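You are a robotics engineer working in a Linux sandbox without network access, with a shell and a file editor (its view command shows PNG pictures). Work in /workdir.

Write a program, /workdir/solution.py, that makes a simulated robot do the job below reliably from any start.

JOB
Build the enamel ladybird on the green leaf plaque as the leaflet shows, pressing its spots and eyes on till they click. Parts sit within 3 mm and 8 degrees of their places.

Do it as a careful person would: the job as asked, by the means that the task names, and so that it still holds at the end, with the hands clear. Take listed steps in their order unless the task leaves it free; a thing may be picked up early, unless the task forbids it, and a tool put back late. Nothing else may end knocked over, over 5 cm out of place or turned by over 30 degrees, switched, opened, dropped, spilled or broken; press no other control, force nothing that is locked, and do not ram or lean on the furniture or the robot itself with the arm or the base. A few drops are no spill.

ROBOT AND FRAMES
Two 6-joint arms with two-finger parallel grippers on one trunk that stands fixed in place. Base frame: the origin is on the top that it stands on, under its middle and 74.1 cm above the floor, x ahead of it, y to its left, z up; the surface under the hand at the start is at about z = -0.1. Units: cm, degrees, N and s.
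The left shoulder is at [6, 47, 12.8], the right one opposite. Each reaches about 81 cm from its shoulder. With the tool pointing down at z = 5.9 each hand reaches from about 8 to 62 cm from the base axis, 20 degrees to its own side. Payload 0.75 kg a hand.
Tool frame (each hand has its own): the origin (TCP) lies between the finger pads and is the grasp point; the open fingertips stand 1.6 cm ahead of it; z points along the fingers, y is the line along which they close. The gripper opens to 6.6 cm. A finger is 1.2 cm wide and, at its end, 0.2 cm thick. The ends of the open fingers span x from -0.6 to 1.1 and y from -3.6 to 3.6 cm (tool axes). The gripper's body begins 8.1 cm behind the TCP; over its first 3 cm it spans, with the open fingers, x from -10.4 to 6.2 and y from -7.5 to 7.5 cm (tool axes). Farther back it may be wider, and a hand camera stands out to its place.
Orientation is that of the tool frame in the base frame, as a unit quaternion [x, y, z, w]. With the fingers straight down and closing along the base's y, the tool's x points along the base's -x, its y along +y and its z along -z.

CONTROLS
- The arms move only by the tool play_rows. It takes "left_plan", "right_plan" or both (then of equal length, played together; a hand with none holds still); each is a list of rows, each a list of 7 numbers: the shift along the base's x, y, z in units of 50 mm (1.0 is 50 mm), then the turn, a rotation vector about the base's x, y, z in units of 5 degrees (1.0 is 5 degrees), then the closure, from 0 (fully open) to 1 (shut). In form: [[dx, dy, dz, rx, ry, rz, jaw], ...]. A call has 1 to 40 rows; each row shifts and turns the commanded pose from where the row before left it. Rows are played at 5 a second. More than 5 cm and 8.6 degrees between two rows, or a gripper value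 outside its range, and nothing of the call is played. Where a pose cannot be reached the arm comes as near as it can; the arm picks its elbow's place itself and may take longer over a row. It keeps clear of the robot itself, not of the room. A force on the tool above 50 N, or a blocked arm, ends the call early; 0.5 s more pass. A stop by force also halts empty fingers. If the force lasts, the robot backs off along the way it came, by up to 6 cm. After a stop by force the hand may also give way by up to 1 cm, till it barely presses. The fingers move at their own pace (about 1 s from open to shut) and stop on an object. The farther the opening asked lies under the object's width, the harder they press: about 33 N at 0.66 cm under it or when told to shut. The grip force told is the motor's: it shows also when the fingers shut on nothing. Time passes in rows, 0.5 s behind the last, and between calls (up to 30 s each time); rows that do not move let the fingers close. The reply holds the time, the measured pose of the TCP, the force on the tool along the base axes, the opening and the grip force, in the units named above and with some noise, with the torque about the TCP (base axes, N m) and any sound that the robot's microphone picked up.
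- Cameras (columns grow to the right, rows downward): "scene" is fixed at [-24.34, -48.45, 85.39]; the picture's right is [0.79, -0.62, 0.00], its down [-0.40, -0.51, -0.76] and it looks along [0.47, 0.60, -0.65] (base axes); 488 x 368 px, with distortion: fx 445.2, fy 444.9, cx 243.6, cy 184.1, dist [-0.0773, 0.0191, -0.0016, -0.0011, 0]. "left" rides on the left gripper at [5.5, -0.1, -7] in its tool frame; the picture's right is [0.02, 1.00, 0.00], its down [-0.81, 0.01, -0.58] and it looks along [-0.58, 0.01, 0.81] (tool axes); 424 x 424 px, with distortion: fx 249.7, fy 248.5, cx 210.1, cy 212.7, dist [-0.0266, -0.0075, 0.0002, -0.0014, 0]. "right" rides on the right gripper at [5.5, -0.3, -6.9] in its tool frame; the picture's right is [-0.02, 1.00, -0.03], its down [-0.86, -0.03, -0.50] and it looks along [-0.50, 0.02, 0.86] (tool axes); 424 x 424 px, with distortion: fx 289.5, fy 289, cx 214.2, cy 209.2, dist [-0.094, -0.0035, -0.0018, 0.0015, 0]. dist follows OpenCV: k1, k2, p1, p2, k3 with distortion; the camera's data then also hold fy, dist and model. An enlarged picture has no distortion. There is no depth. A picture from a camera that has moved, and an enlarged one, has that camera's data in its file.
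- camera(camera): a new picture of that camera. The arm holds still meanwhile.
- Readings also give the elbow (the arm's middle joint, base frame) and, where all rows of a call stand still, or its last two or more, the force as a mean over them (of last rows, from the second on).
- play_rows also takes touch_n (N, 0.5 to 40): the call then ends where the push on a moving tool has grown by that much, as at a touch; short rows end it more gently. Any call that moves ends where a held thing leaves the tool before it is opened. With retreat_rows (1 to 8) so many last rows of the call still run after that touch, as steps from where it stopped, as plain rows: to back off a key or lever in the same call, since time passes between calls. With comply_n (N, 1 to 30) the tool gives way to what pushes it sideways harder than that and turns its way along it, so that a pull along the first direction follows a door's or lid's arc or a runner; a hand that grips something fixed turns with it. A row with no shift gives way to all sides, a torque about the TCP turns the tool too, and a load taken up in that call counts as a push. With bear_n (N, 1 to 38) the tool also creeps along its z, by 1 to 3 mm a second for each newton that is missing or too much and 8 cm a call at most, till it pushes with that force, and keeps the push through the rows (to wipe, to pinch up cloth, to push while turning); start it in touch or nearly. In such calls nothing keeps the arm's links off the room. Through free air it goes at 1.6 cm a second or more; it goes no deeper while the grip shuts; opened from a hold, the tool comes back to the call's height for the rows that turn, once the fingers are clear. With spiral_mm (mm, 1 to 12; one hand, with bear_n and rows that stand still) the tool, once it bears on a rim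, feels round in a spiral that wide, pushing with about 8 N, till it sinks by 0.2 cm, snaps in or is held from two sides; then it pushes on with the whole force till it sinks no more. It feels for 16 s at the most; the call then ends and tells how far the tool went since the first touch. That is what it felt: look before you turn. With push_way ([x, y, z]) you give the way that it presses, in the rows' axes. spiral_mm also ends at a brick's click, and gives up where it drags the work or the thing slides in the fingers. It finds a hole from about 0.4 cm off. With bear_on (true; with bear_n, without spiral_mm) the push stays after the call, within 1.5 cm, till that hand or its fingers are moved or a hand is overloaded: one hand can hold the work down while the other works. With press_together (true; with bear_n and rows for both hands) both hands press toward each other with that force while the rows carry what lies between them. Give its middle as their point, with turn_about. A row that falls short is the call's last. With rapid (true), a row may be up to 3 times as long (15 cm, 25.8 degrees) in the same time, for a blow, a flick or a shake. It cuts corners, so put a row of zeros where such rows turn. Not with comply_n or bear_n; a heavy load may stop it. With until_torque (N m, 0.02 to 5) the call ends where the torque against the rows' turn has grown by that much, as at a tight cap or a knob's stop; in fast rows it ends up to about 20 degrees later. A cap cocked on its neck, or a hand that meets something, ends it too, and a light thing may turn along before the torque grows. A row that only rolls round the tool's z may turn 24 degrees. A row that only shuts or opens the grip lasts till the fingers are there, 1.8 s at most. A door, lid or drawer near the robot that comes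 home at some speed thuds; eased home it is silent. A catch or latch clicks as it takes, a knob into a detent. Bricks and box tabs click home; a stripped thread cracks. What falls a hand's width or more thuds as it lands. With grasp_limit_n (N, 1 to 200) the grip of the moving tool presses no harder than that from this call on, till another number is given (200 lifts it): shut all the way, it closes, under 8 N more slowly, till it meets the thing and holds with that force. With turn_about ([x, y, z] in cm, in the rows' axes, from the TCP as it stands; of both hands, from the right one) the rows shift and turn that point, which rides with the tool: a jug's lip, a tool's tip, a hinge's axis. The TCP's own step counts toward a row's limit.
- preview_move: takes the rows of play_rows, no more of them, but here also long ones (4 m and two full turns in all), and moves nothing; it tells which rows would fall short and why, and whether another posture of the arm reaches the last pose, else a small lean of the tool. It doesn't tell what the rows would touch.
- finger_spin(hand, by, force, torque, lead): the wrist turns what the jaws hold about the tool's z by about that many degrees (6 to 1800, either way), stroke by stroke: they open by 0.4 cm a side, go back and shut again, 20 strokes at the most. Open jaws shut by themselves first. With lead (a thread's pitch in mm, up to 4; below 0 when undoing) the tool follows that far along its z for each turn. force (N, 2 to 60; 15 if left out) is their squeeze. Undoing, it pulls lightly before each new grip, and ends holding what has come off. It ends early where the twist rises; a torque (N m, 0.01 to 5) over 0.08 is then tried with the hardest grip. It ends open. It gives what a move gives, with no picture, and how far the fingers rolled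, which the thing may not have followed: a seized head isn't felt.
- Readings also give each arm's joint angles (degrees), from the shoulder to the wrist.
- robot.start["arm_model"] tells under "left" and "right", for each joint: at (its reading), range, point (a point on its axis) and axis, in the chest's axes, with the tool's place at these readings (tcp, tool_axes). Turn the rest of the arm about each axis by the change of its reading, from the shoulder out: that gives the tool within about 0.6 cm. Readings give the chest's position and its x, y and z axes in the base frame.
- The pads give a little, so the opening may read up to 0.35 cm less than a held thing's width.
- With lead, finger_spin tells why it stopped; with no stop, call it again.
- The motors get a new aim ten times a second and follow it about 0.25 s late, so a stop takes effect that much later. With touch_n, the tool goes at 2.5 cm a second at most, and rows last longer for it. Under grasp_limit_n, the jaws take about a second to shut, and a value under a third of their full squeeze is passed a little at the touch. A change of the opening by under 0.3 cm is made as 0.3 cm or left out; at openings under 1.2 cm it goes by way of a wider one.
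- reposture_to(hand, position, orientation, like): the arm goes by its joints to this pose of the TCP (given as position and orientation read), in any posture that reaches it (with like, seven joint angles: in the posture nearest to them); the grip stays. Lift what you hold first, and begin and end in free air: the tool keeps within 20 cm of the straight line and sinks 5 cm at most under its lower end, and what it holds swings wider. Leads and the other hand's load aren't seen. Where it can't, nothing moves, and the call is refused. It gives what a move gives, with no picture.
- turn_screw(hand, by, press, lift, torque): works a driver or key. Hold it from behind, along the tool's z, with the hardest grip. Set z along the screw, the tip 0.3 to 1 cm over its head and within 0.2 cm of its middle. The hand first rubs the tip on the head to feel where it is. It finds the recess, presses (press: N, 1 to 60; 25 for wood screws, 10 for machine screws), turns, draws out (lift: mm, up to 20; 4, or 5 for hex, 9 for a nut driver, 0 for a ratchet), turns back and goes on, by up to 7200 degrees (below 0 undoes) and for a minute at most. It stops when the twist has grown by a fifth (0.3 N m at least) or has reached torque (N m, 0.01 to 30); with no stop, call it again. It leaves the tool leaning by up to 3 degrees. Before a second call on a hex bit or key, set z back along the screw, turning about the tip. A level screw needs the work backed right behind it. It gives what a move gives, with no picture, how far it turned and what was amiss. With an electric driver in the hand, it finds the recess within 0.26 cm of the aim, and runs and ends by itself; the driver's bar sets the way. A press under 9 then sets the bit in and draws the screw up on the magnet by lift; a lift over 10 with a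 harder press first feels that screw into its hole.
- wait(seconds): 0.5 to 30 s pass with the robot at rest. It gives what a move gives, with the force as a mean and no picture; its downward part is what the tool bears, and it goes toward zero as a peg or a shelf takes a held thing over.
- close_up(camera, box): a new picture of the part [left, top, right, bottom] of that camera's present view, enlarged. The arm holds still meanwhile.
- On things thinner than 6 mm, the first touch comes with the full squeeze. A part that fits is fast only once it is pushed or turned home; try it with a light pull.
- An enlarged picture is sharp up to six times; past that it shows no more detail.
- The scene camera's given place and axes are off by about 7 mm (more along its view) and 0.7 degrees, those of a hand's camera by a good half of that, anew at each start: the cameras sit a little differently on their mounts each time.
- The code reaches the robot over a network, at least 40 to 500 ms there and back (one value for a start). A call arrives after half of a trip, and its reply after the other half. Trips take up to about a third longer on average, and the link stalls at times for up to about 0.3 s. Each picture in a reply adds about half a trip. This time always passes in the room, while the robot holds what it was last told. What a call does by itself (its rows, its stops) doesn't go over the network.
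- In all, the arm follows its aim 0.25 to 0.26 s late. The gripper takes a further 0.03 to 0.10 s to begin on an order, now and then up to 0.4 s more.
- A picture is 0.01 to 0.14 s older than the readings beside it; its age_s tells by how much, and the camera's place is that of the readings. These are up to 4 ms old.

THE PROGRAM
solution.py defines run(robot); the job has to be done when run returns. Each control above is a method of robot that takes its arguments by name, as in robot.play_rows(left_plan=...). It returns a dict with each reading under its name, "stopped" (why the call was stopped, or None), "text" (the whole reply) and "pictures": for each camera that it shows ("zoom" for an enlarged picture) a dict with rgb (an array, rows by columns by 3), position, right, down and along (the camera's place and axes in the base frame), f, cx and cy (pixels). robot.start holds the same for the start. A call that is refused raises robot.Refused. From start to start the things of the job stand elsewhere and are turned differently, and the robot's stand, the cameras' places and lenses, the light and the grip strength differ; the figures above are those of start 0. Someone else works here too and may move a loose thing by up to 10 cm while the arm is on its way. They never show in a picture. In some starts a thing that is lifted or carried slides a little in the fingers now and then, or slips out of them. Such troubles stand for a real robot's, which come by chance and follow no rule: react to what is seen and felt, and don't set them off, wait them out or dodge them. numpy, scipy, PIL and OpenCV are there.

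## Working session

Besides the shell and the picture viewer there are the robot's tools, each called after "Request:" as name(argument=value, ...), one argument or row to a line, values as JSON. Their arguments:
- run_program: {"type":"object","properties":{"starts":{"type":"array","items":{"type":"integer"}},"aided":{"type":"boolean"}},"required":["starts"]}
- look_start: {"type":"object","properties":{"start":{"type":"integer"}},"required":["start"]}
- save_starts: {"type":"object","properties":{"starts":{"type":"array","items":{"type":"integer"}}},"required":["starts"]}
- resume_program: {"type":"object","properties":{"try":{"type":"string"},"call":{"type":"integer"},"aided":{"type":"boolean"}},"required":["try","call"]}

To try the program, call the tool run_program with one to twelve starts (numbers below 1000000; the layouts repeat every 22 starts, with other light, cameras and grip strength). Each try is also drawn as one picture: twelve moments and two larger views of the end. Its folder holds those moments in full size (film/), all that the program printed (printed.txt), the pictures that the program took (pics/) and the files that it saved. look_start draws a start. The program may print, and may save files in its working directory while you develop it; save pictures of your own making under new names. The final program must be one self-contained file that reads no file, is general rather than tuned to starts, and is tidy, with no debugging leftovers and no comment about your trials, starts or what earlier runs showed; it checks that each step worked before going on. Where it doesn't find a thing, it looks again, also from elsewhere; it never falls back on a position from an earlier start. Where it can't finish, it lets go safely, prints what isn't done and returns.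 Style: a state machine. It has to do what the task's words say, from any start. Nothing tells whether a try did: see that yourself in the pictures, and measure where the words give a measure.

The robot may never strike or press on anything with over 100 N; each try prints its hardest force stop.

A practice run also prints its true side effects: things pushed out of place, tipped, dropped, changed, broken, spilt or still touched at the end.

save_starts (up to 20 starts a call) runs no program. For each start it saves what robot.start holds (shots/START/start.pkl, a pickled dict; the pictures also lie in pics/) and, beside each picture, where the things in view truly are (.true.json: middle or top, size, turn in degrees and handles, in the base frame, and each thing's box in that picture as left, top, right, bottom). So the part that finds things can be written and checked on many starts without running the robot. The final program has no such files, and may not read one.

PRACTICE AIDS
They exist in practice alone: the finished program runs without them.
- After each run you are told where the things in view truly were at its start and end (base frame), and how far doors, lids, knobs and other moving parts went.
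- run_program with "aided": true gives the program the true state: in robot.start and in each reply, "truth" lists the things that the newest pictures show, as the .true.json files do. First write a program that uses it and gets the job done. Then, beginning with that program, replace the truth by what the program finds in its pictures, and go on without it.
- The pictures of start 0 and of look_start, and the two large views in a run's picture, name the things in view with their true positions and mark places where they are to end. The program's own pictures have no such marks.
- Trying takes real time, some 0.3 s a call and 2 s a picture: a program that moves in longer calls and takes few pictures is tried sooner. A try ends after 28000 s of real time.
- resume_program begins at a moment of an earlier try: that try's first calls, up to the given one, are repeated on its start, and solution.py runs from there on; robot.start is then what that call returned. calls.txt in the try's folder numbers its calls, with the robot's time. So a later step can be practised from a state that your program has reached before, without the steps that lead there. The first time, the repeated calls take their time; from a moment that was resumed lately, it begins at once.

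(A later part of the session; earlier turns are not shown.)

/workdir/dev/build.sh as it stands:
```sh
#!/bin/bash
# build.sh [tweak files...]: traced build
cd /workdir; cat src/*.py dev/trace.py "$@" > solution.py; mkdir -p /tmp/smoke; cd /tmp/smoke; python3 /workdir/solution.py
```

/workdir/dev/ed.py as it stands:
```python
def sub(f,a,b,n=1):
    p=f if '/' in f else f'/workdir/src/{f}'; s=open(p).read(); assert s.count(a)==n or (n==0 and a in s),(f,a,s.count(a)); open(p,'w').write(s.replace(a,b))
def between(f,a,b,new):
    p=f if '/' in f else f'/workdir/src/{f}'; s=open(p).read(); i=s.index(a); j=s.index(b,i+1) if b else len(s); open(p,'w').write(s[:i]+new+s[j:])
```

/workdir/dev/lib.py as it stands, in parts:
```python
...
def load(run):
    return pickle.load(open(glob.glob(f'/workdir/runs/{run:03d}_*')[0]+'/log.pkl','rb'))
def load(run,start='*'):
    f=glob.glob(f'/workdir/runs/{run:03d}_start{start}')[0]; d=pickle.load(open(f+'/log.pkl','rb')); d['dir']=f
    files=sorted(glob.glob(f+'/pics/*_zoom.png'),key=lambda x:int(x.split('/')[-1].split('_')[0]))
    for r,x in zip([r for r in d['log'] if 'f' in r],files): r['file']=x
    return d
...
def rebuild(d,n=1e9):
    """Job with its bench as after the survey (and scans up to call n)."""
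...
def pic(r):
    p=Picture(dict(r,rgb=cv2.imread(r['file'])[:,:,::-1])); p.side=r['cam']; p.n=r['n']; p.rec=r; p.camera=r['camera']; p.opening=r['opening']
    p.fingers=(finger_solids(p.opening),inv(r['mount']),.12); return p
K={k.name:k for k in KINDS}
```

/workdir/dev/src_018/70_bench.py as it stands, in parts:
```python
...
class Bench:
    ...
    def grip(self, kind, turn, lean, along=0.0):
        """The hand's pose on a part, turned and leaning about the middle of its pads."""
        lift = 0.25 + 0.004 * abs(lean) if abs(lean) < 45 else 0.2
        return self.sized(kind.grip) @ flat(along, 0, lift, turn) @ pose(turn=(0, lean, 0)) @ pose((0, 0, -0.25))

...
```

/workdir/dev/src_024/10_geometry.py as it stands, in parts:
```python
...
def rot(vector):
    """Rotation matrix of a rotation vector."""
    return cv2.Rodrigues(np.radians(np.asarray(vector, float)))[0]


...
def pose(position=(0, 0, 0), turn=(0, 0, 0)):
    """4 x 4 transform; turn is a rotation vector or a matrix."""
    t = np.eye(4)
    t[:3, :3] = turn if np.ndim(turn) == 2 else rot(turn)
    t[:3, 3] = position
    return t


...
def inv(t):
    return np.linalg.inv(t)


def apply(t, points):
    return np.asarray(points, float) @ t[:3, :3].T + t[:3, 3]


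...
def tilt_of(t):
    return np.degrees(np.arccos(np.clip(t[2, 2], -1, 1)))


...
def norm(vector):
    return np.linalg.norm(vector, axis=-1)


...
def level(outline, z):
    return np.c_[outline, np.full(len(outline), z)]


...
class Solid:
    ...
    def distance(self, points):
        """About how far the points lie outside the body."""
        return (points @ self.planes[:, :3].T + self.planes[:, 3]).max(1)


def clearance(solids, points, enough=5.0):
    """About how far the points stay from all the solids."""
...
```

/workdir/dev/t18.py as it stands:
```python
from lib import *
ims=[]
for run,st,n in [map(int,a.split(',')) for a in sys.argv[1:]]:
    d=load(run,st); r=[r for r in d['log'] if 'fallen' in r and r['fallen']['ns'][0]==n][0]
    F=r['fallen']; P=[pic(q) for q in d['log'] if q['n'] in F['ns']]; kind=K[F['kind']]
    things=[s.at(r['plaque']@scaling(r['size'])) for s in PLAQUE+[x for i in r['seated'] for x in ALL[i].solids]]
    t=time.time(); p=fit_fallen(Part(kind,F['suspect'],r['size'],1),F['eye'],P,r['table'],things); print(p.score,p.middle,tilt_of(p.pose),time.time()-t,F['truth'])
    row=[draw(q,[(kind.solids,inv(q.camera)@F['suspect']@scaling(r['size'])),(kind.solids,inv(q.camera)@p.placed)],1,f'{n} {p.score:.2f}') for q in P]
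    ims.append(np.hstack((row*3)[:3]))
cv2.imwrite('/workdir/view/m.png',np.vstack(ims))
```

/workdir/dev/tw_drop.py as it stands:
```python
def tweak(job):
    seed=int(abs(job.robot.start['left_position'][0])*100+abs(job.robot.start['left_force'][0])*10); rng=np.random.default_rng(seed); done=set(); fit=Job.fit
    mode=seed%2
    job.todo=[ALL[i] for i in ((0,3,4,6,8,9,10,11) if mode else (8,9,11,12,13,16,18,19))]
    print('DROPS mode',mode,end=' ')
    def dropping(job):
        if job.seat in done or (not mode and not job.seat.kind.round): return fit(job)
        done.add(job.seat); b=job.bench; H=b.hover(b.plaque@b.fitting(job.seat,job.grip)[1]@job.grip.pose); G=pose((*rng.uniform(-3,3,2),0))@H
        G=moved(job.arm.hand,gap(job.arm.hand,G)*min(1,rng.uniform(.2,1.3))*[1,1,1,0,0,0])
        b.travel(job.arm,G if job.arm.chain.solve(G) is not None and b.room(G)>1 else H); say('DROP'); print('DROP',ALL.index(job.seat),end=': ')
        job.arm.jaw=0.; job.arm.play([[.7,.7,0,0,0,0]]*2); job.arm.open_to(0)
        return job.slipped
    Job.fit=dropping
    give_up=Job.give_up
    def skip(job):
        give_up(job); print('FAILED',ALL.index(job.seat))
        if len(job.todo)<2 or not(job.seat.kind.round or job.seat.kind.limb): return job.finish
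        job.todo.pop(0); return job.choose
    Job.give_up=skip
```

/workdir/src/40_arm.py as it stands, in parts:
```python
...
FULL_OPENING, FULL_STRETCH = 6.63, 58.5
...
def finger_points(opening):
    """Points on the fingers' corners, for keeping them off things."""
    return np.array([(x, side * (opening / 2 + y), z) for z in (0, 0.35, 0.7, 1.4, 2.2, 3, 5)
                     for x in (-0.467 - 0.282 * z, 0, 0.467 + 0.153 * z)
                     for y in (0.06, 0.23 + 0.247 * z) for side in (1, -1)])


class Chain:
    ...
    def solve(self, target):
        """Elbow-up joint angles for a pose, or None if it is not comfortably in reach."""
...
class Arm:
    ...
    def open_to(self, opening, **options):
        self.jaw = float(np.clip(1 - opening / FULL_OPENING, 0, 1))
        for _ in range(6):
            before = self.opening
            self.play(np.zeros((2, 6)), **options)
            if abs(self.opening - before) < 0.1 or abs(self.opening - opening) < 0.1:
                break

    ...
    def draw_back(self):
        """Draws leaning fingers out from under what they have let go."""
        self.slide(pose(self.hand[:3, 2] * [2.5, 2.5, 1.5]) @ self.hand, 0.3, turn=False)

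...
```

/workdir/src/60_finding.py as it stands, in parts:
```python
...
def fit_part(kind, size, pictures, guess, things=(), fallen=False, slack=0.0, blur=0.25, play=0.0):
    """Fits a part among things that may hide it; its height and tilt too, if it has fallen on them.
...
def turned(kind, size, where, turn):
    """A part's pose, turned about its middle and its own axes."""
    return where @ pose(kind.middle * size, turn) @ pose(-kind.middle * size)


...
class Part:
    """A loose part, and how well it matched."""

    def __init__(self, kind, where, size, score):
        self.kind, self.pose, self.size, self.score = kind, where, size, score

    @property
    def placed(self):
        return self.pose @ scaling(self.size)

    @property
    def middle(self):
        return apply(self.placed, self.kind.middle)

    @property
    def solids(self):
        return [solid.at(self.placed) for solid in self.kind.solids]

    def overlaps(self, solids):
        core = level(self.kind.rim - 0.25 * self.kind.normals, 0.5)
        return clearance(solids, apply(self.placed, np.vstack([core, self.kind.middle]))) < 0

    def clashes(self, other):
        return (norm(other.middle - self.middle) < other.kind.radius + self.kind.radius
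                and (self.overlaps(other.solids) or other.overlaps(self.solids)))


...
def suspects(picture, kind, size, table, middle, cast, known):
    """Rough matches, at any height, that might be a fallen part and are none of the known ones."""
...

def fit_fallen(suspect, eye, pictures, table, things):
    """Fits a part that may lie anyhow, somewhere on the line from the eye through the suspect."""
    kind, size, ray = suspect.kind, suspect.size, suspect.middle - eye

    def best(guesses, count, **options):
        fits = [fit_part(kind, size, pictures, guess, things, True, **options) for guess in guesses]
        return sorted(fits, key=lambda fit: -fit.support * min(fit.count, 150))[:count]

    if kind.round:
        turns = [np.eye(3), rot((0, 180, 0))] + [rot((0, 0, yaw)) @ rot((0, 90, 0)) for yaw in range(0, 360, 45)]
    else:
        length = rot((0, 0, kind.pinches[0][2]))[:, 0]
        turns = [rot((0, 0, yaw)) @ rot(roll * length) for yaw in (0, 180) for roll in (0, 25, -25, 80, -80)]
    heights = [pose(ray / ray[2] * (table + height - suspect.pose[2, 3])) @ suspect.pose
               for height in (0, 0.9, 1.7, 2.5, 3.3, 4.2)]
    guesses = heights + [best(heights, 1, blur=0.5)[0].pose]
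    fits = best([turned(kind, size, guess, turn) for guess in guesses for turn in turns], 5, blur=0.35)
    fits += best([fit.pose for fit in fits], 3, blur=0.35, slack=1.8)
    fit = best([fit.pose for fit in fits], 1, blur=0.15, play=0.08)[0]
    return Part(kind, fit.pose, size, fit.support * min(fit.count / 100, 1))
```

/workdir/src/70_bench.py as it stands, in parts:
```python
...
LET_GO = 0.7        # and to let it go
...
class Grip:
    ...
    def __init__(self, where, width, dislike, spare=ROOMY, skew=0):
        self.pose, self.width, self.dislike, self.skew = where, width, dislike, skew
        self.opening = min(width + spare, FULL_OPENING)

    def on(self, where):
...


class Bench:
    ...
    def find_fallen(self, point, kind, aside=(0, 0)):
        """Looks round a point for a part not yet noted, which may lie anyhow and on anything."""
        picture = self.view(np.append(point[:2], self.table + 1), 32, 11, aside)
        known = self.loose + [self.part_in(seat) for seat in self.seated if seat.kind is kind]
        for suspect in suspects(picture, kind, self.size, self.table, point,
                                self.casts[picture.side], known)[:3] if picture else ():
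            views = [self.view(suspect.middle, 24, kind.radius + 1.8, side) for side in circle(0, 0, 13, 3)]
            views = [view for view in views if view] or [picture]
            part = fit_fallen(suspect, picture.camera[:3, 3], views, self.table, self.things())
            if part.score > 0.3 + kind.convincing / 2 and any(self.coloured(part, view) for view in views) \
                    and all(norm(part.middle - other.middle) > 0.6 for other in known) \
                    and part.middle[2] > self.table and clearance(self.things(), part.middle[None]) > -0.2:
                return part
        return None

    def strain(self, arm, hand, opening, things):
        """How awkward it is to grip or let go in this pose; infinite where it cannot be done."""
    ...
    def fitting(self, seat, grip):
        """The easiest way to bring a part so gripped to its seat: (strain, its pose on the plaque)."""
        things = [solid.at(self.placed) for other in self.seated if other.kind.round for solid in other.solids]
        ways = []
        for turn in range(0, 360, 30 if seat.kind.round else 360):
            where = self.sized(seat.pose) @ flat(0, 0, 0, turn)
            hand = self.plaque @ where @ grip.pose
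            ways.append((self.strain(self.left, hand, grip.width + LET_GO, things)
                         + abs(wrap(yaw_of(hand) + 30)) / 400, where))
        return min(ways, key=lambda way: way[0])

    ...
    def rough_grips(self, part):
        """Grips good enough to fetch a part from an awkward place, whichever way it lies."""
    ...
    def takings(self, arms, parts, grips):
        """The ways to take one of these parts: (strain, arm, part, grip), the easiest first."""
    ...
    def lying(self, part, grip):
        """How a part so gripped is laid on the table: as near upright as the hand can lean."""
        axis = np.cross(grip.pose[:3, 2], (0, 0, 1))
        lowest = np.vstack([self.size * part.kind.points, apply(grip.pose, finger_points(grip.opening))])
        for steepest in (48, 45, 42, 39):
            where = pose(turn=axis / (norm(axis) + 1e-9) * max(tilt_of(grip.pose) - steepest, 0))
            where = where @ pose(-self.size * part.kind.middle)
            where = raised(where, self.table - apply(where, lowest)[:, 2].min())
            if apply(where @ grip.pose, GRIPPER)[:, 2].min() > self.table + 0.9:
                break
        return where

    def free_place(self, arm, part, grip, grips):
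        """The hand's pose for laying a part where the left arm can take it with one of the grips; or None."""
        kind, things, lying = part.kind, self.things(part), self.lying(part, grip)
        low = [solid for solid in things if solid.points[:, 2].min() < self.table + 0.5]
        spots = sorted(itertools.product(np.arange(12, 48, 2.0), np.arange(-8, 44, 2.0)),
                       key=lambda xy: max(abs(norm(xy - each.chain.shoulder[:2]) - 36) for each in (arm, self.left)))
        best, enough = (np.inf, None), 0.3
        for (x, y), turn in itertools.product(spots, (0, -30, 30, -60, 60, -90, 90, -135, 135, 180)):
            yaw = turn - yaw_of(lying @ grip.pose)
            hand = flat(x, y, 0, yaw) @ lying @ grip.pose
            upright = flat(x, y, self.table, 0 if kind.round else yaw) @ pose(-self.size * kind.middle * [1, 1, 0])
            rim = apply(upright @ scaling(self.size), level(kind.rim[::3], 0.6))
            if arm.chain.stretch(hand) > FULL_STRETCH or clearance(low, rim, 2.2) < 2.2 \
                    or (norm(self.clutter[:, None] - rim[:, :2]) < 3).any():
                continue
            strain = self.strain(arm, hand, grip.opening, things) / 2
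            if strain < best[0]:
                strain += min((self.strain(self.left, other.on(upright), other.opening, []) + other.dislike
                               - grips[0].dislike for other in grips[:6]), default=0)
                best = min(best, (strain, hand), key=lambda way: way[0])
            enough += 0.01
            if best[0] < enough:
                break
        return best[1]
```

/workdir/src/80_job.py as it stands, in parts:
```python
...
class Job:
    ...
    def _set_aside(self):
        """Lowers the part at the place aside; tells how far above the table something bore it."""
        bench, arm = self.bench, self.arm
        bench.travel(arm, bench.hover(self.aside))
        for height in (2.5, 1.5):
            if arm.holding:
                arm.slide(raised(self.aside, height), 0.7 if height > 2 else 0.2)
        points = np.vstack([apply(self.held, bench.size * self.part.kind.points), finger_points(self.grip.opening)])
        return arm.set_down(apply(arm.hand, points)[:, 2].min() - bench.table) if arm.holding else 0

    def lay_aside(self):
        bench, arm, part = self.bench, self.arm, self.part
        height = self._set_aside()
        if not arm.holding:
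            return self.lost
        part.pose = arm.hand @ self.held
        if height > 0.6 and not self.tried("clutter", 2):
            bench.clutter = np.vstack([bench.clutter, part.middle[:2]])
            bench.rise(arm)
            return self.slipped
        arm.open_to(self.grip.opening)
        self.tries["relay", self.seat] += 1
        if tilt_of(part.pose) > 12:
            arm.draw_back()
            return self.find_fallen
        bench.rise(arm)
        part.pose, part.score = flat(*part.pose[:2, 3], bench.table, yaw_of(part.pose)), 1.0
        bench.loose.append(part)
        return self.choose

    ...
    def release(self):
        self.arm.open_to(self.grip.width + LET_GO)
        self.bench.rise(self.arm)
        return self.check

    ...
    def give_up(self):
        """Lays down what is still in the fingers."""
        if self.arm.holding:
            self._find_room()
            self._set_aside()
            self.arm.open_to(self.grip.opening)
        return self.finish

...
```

```bash
cd /workdir && awk '/^\[372\]/,/^\[554\]/' runs/025_start100/trace.txt | cut -c1-200 | head -60; ls runs/025_start100/ov | awk '$1>"0372" && $1<"0515"'
```

```text
[372] 565s lost (4, 'leg')
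[372] 565s find_fallen (4, 'leg')
  #378 fallen 0.65 0.80 [31.67 24.68  1.21] tilt 85 truth [([32.2, 24.6, 1.3], 87)] 3s
[381] 583s choose (4, 'leg')
   left [31.67 24.68  1.21] yaw -55 grip -12 tilt 90 at [ 1.69 -0.2   0.54] skew 0 open 2.4 [13.92 11.32]
[381] 585s pick (4, 'leg')
  #385 _sight_loose sup 0.78/180 x [-0.03 -0.02  0.01 -0.9 ]
  #388 _sight_loose sup 0.81/206 x [ 0.04 -0.   -0.    0.43]
  lower gate 1.00: 19@184 18@132 6@109 12@101 35@100 17@95 8@96 5@88 3@83 1@77 14@65 9@58 13@50 6@40 1@33 13@30 20@29 15@22 5@6 13@-10 turned [0.27 0.12 0.07] stretch 35
  #409 _sight_loose sup 0.81/208 x [-0.05 -0.02 -0.02 -0.4 ]
  jaws 0.00 -> 0.9 [-0.   -0.08 -0.02 -0.13  0.19  0.27]
[412] 615s lay_aside (4, 'leg')
[421] 635s find_fallen (4, 'leg')
  #429 fallen 0.83 0.86 [14.71 11.78 -0.23] tilt 81 truth [([15.2, 11.7, -0.1], 90)] 4s
[432] 657s choose (4, 'leg')
   left [14.71 11.78 -0.23] yaw -109 grip -177 tilt 90 at [ 2.55 -0.2   0.56] skew 0 open 2.4 [14.26 11.98]
[432] 662s pick (4, 'leg')
  #436 _sight_loose sup 0.90/146 x [ 0.03 -0.   -0.01  0.17]
  #439 _sight_loose sup 0.87/212 x [-0.03  0.02  0.02 -0.54]
  lower gate 1.00: 18@180 5@116 6@104 5@76 6@49 12@21 26@-36 turned [0.71 0.07 0.27] stretch 36
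  #447 _sight_loose sup 0.79/219 x [-0.02 -0.05  0.    0.17]
  jaws 0.00 -> 0.9 [ 0.17 -0.03 -0.02  0.09 -0.36 -0.19]
[450] 685s lay_aside (4, 'leg')
[462] 701s find_fallen (4, 'leg')
  #471 fallen 0.86 0.92 [14.21 11.3  -0.29] tilt 87 truth [([14.7, 11.2, -0.1], 90)] 2s
[474] 726s choose (4, 'leg')
   left [14.21 11.3  -0.29] yaw 44 grip -2 tilt 90 at [2.55 0.2  0.53] skew 0 open 2.4 [18.17 11.83]
[474] 728s pick (4, 'leg')
  #478 _sight_loose sup 0.97/183 x [-0.03  0.12  0.03 -0.02]
  #481 _sight_loose sup 0.96/209 x [ 0.02 -0.02  0.06  0.1 ]
  lower gate 1.00: 6@187 7@135 20@101 17@89 7@88 3@77 16@72 13@70 6@55 5@43 5@30 12@13 25@-12 turned [0.63 0.08 0.28] stretch 38
  #494 _sight_loose sup 0.90/217 x [0.   0.01 0.06 0.05]
  jaws 0.00 -> 0.9 [ 0.09  0.08 -0.15  0.06  0.38 -0.23]
[497] 750s lay_aside (4, 'leg')
[505] 766s find_fallen (4, 'leg')
  #513 fallen 0.87 0.89 [19.25 12.15 -0.34] tilt 88 truth [([19.7, 12.1, -0.1], 90)] 3s
[516] 788s choose (4, 'leg')
   left [19.25 12.15 -0.34] yaw 90 grip -178 tilt 90 at [ 2.54 -0.2   0.52] skew 0 open 2.4 [12.24 12.01]
[516] 791s pick (4, 'leg')
  #520 _sight_loose sup 0.86/180 x [-0.08  0.07  0.    0.07]
  #523 _sight_loose sup 0.86/211 x [-0.02  0.   -0.01 -0.05]
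  lower gate 1.00: 9@200 8@152 18@117 9@111 7@109 7@98 7@97 20@95 14@87 7@76 5@63 5@51 9@45 2@33 11@17 20@7 12@-6 turned [0.74 0.21 0.16] stretch 38
  #541 _sight_loose sup 0.72/217 x [ 0.02  0.02 -0.02  0.15]
  jaws 0.00 -> 0.9 [-0.04  0.03 -0.03 -0.14  0.17 -0.13]
[544] 820s lay_aside (4, 'leg')
[554] 842s find_fallen (4, 'leg')
0378fallen.png
0385_sight_loose.png
0388_sight_loose.png
0409_sight_loose.png
0429fallen.png
0436_sight_loose.png
0439_sight_loose.png
0447_sight_loose.png
0471fallen.png
0478_sight_loose.png
0481_sight_loose.png
0494_sight_loose.png
0513fallen.png
```

```bash
cd /workdir/dev && cat > /tmp/e4.py <<'EOF'
from ed import *
sub('70_bench.py','''        self.opening = min(width + spare, FULL_OPENING)
''','''        self.opening, self.parting = min(width + spare, FULL_OPENING), min(width + LET_GO, FULL_OPENING)
''')
sub('70_bench.py','hand, grip.width + LET_GO, things)','hand, grip.parting, things)')
sub('70_bench.py','apply(grip.pose, finger_points(grip.opening))])','apply(grip.pose, finger_points(grip.parting))])')
sub('70_bench.py','strain = self.strain(arm, hand, grip.opening, things) / 2','strain = self.strain(arm, hand, grip.parting, things) / 2')
sub('80_job.py','finger_points(self.grip.opening)])','finger_points(self.grip.parting)])')
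sub('80_job.py','''        arm.open_to(self.grip.opening)
        self.tries''','''        arm.open_to(self.grip.parting)
        self.tries''')
sub('80_job.py','self.arm.open_to(self.grip.width + LET_GO)','self.arm.open_to(self.grip.parting)')
sub('80_job.py','self.arm.open_to(self.grip.opening)','self.arm.open_to(self.grip.parting)')
sub('40_arm.py','[2.5, 2.5, 1.5]','[2.5, 2.5, 0.6]')
EOF
PYTHONPATH=. python3 /tmp/e4.py; cat > t20.py <<'EOF'
from lib import *
ims=[]
for run,st,n,kn in [(25,137,1172,'head'),(25,138,1798,'head'),(25,133,1287,'eye')]:
    d=load(run,st); r=[r for r in d['log'] if 'fallen' in r and r['n']<=n+2][-1]; job=rebuild(d,r['n']); b=job.bench
    part=Part(K[kn],r['fallen']['result'],b.size,1); b.loose.append(part); print(st,kn,part.middle,tilt_of(part.pose),apply(inv(b.placed),part.middle),r['fallen']['score'],b.size)
    t=time.time(); W=list(itertools.islice(b.takings(b.arms,[part],b.rough_grips),4))
    for s,a,p,g in W: print('  ',round(s,1),a.side,g.pose[:3,3],round(g.width,1),round(g.opening,1),round(tilt_of(g.pose)))
    things=b.things(part); G=sorted([(clearance(things,apply(g.on(part.pose),finger_points(g.opening)),.5),k,g) for k,g in enumerate(b.rough_grips(part))])[::-1]
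    for c,k,g in G[:6]: print('   c',round(c,2),g.pose[:3,3],round(g.width,1),round(g.opening,1),round(tilt_of(g.on(part.pose))),b.left.chain.solve(g.on(part.pose)))
    ims.append(cv2.imread(d['dir']+f"/ov/{r['fallen']['ns'][0]:04d}fallen.png"))
cv2.imwrite('/workdir/view/m.png',np.vstack(ims))
EOF
python3 t20.py
```

```text
137 head [40.805 13.299  0.895] 85.62901820002529 [ 3.677 -0.076  0.909] 0.8717105263157895 1.01233439073484
   c -0.27 [4.328 0.021 0.207] 5.6 6.6 36 [ 35.225  56.457  41.485  22.015 110.929  41.748]
   c -0.27 [4.328 0.021 0.207] 5.6 6.6 36 [  35.466   55.285   43.243   21.993  110.238 -138.271]
   c -0.27 [4.275 0.021 0.152] 5.6 6.6 44 None
   c -0.27 [4.275 0.021 0.152] 5.6 6.6 44 None
   c -0.29 [4.378 0.021 0.852] 5.6 6.6 36 [ 57.865  22.993 103.454 -46.837  46.254 -88.015]
   c -0.3 [4.333 0.021 0.914] 5.6 6.6 44 [ 60.652  23.67  107.01  -60.498  46.766 -73.979]
138 head [30.563 14.3    0.125] 74.0536969919948 [4.069 0.125 0.897] 0.853448275862069 0.9872327229872765
   c -0.22 [ 4.337 -0.004  0.888] 5.5 6.6 36 [ 71.169  15.344 118.435 -50.068  47.662 -69.739]
   c -0.24 [ 4.159 -0.004  0.267] 5.5 6.6 36 [  41.167   34.871   83.674   24.648   88.642 -141.942]
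   c -0.24 [ 4.159 -0.004  0.267] 5.5 6.6 36 [40.853 35.581 82.958 24.559 88.835 37.808]
   c -0.24 [ 4.306 -0.004  0.958] 5.5 6.6 44 [ 74.759  17.373 120.337 -60.958  51.091 -57.414]
   c -0.25 [ 4.337 -0.004  0.888] 5.5 6.6 36 [ 70.582  15.109 118.102 -49.71   47.671 109.223]
   c -0.28 [ 4.096 -0.004  0.224] 5.5 6.6 44 [  39.32    39.582   78.976   28.576   95.712 -143.219]
133 eye [44.241 14.968  0.787] 133.27226143513755 [ 8.074 -1.796  1.618] 0.9356913183279743 1.0512991870894992
   c -0.18 [-0.293  0.09   0.832] 1.7 2.4 52 None
   c -0.19 [-0.293  0.09   0.832] 1.7 2.0 52 None
   c -0.19 [-0.437  0.11   0.694] 1.7 2.0 52 [ 56.954  54.738  55.808 -43.452  98.927 165.902]
   c -0.2 [-0.437  0.11   0.694] 1.7 3.1 52 [ 56.954  54.738  55.808 -43.452  98.927 165.902]
   c -0.22 [-0.582  0.13   0.557] 1.7 2.0 52 [ 56.954  54.552  55.772 -43.476  99.089 165.747]
   c -0.23 [-0.247  0.029  0.836] 1.7 2.4 46 None
```

View /workdir/view/m.png

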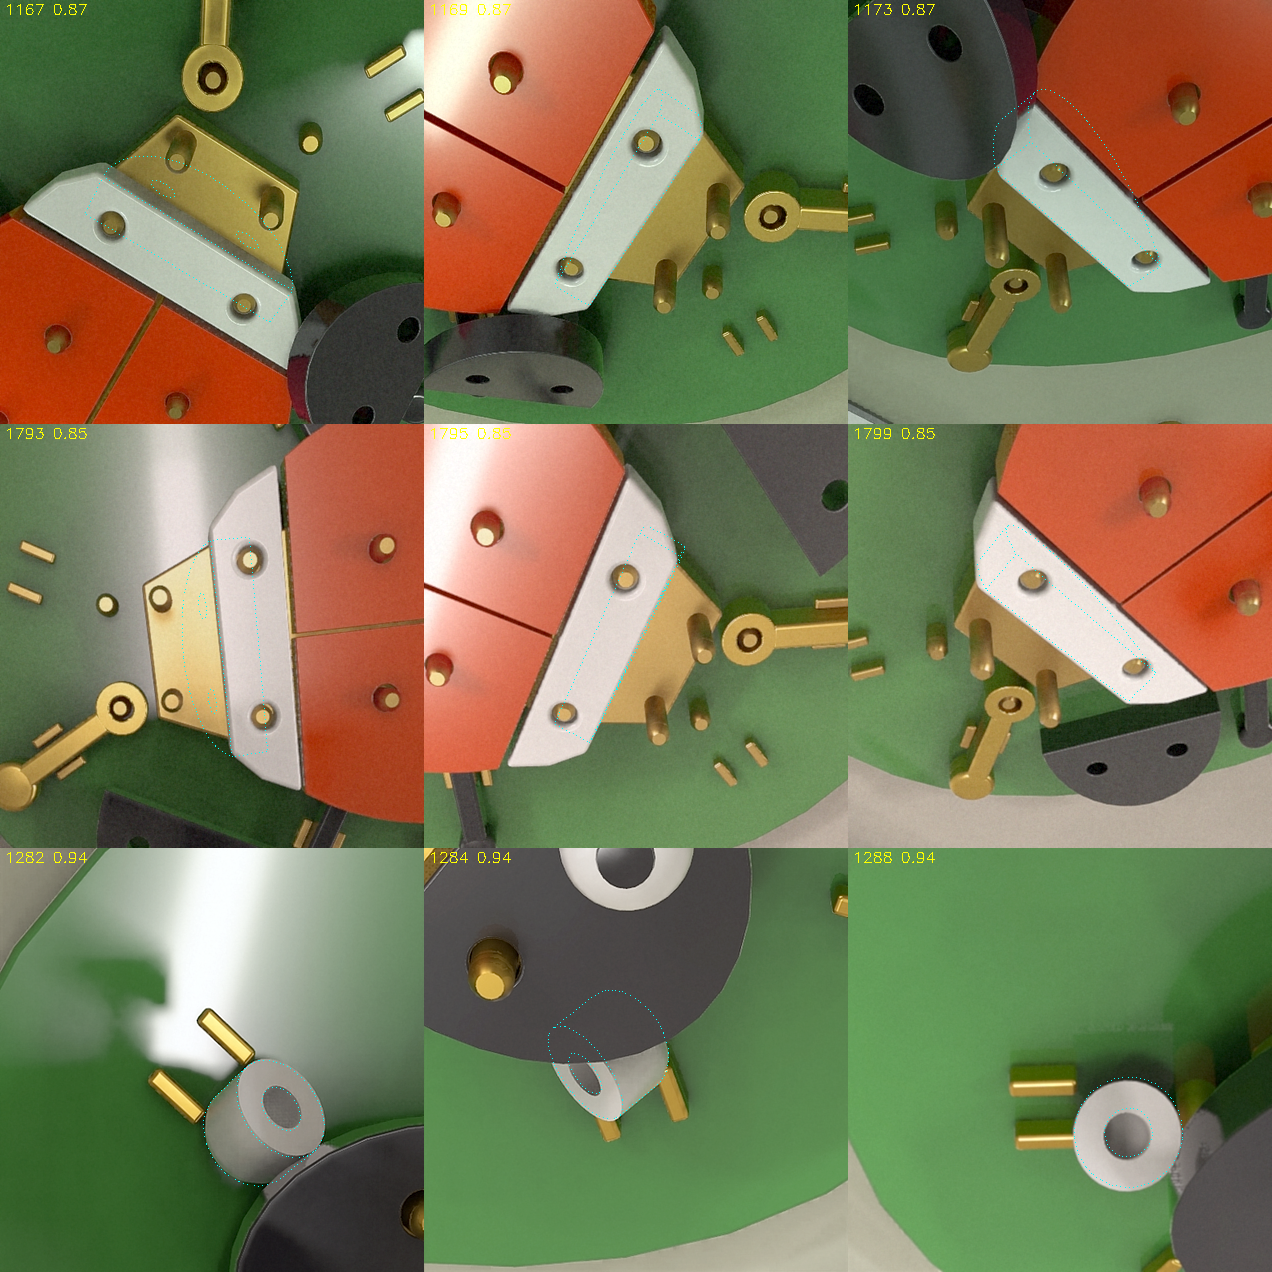

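```bash
cd /workdir/dev && cat > /tmp/e5.py <<'EOF'
from ed import *
sub('60_finding.py','''    def overlaps(self, solids):
        core = level(self.kind.rim - 0.25 * self.kind.normals, 0.5)
        return clearance(solids, apply(self.placed, np.vstack([core, self.kind.middle]))) < 0

    def clashes(self, other):
        return (norm(other.middle - self.middle) < other.kind.radius + self.kind.radius
                and (self.overlaps(other.solids) or other.overlaps(self.solids)))
''','''    @property
    def core(self):
        """Points a little inside the part."""
        return apply(self.placed, np.vstack([level(self.kind.rim - 0.25 * self.kind.normals, 0.5), self.kind.middle]))

    def clashes(self, other):
        return (norm(other.middle - self.middle) < other.kind.radius + self.kind.radius
                and min(clearance(other.solids, self.core), clearance(self.solids, other.core)) < 0)

    def buried(self, table, things):
        """The share of the part that would lie inside the table or the things."""
        core = self.core
        return np.any([core[:, 2] < table] + [solid.distance(core) < 0 for solid in things], 0).mean()
''')
between('60_finding.py','def fit_fallen(',None,'''def fit_fallen(suspect, eye, pictures, table, things):
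    """Fits a part that may lie anyhow, somewhere on the line from the eye through the suspect."""
    kind, size, ray = suspect.kind, suspect.size, suspect.middle - eye

    def fitted(guess, **options):
        fit = fit_part(kind, size, pictures, guess, things, True, **options)
        part = Part(kind, fit.pose, size, fit.support * min(fit.count / 100, 1))
        part.score -= part.buried(table, things)
        return part

    def best(parts, count=1):
        return sorted(parts, key=lambda part: -part.score)[:count]

    if kind.round:
        turns = [np.eye(3), rot((0, 180, 0))] + [rot((0, 0, yaw)) @ rot((0, 90, 0)) for yaw in range(0, 360, 45)]
    else:
        length = rot((0, 0, kind.pinches[0][2]))[:, 0]
        turns = [rot((0, 0, yaw)) @ rot(roll * length) for yaw in (0, 180) for roll in (0, 25, -25, 80, -80)]
    guesses = [pose(ray / ray[2] * (table + height - suspect.pose[2, 3])) @ suspect.pose
               for height in (0, 0.9, 1.7, 2.5, 3.3, 4.2)]
    guesses += [part.pose for part in best(fitted(guess, blur=0.5) for guess in guesses)]
    parts = best((fitted(turned(kind, size, guess, turn), blur=0.35) for guess in guesses for turn in turns), 5)
    parts += best((fitted(part.pose, blur=0.35, slack=1.8) for part in parts), 3)
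    return best(fitted(part.pose, blur=0.15, play=0.08) for part in parts)[0]
''')
sub('70_bench.py',''' \\
                    and part.middle[2] > self.table and clearance(self.things(), part.middle[None]) > -0.2:''',':')
EOF
PYTHONPATH=. python3 /tmp/e5.py; cat > t21.py <<'EOF'
from lib import *
# first suspects in the first picture of each find_fallen
for run,st,n,kn in [(25,137,1160,'head'),(25,138,1787,'head'),(24,135,1542,'head')]:
    d=load(run,st); r=[r for r in d['log'] if r['n']>n][0]; job=rebuild(d,r['n']); b=job.bench; p=pic(r)
    S=suspects(p,K[kn],b.size,b.table,apply(r['pose'],K[kn].middle*b.size),r['cast'],b.loose)
    print(st,[(q.middle.round(1).tolist(),round(float(q.score),2),round(q.buried(b.table,b.things()),2)) for q in S[:7]])
EOF
python3 t21.py; python3 t18.py 25,137,1167 25,138,1793 24,135,1549
```

```text
137 [([41.2, 13.0, 3.3], 0.75, np.float64(0.04)), ([40.8, 7.8, 1.9], 0.72, np.float64(0.0)), ([39.8, 4.6, 0.5], 0.62, np.float64(1.0)), ([39.0, 4.0, 0.5], 0.6, np.float64(0.98)), ([36.2, 6.8, 3.3], 0.56, np.float64(0.0)), ([36.0, 5.0, 3.3], 0.55, np.float64(0.0)), ([39.4, 12.0, 1.9], 0.48, np.float64(0.7))]
138 [([30.7, 14.3, 2.6], 0.68, np.float64(0.06)), ([31.9, 20.9, -0.2], 0.66, np.float64(1.0)), ([32.3, 16.5, 1.2], 0.59, np.float64(0.0)), ([35.1, 9.9, 2.6], 0.58, np.float64(0.0)), ([32.1, 13.5, -0.2], 0.54, np.float64(1.0)), ([34.5, 15.1, 1.2], 0.54, np.float64(0.0)), ([34.7, 13.5, -0.2], 0.54, np.float64(1.0))]
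135 [([37.6, 11.8, 3.0], 0.72, np.float64(0.04)), ([38.0, 13.2, 1.6], 0.66, np.float64(0.69)), ([37.0, 5.6, 1.6], 0.61, np.float64(0.0)), ([38.0, 6.0, 3.0], 0.59, np.float64(0.0)), ([34.4, 7.6, 0.2], 0.53, np.float64(1.0)), ([37.8, 7.4, 1.6], 0.53, np.float64(0.02)), ([36.6, 8.6, 3.0], 0.5, np.float64(0.0))]
0.39090909090909093 [40.987 12.794  5.538] 74.63516580569262 3.01058030128479 []
0.49460431654676257 [31.226 14.19   4.012] 85.35298372147551 3.0963258743286133 []
0.35271317829457366 [37.591 11.844  4.371] 101.17508237545151 3.044080972671509 []
```

```bash
cd /workdir && sed -i 's/known)\[:3\] if picture/known)[:4] if picture/' src/70_bench.py && dev/build.sh dev/tw_drop.py
```

```text
(no output)
```

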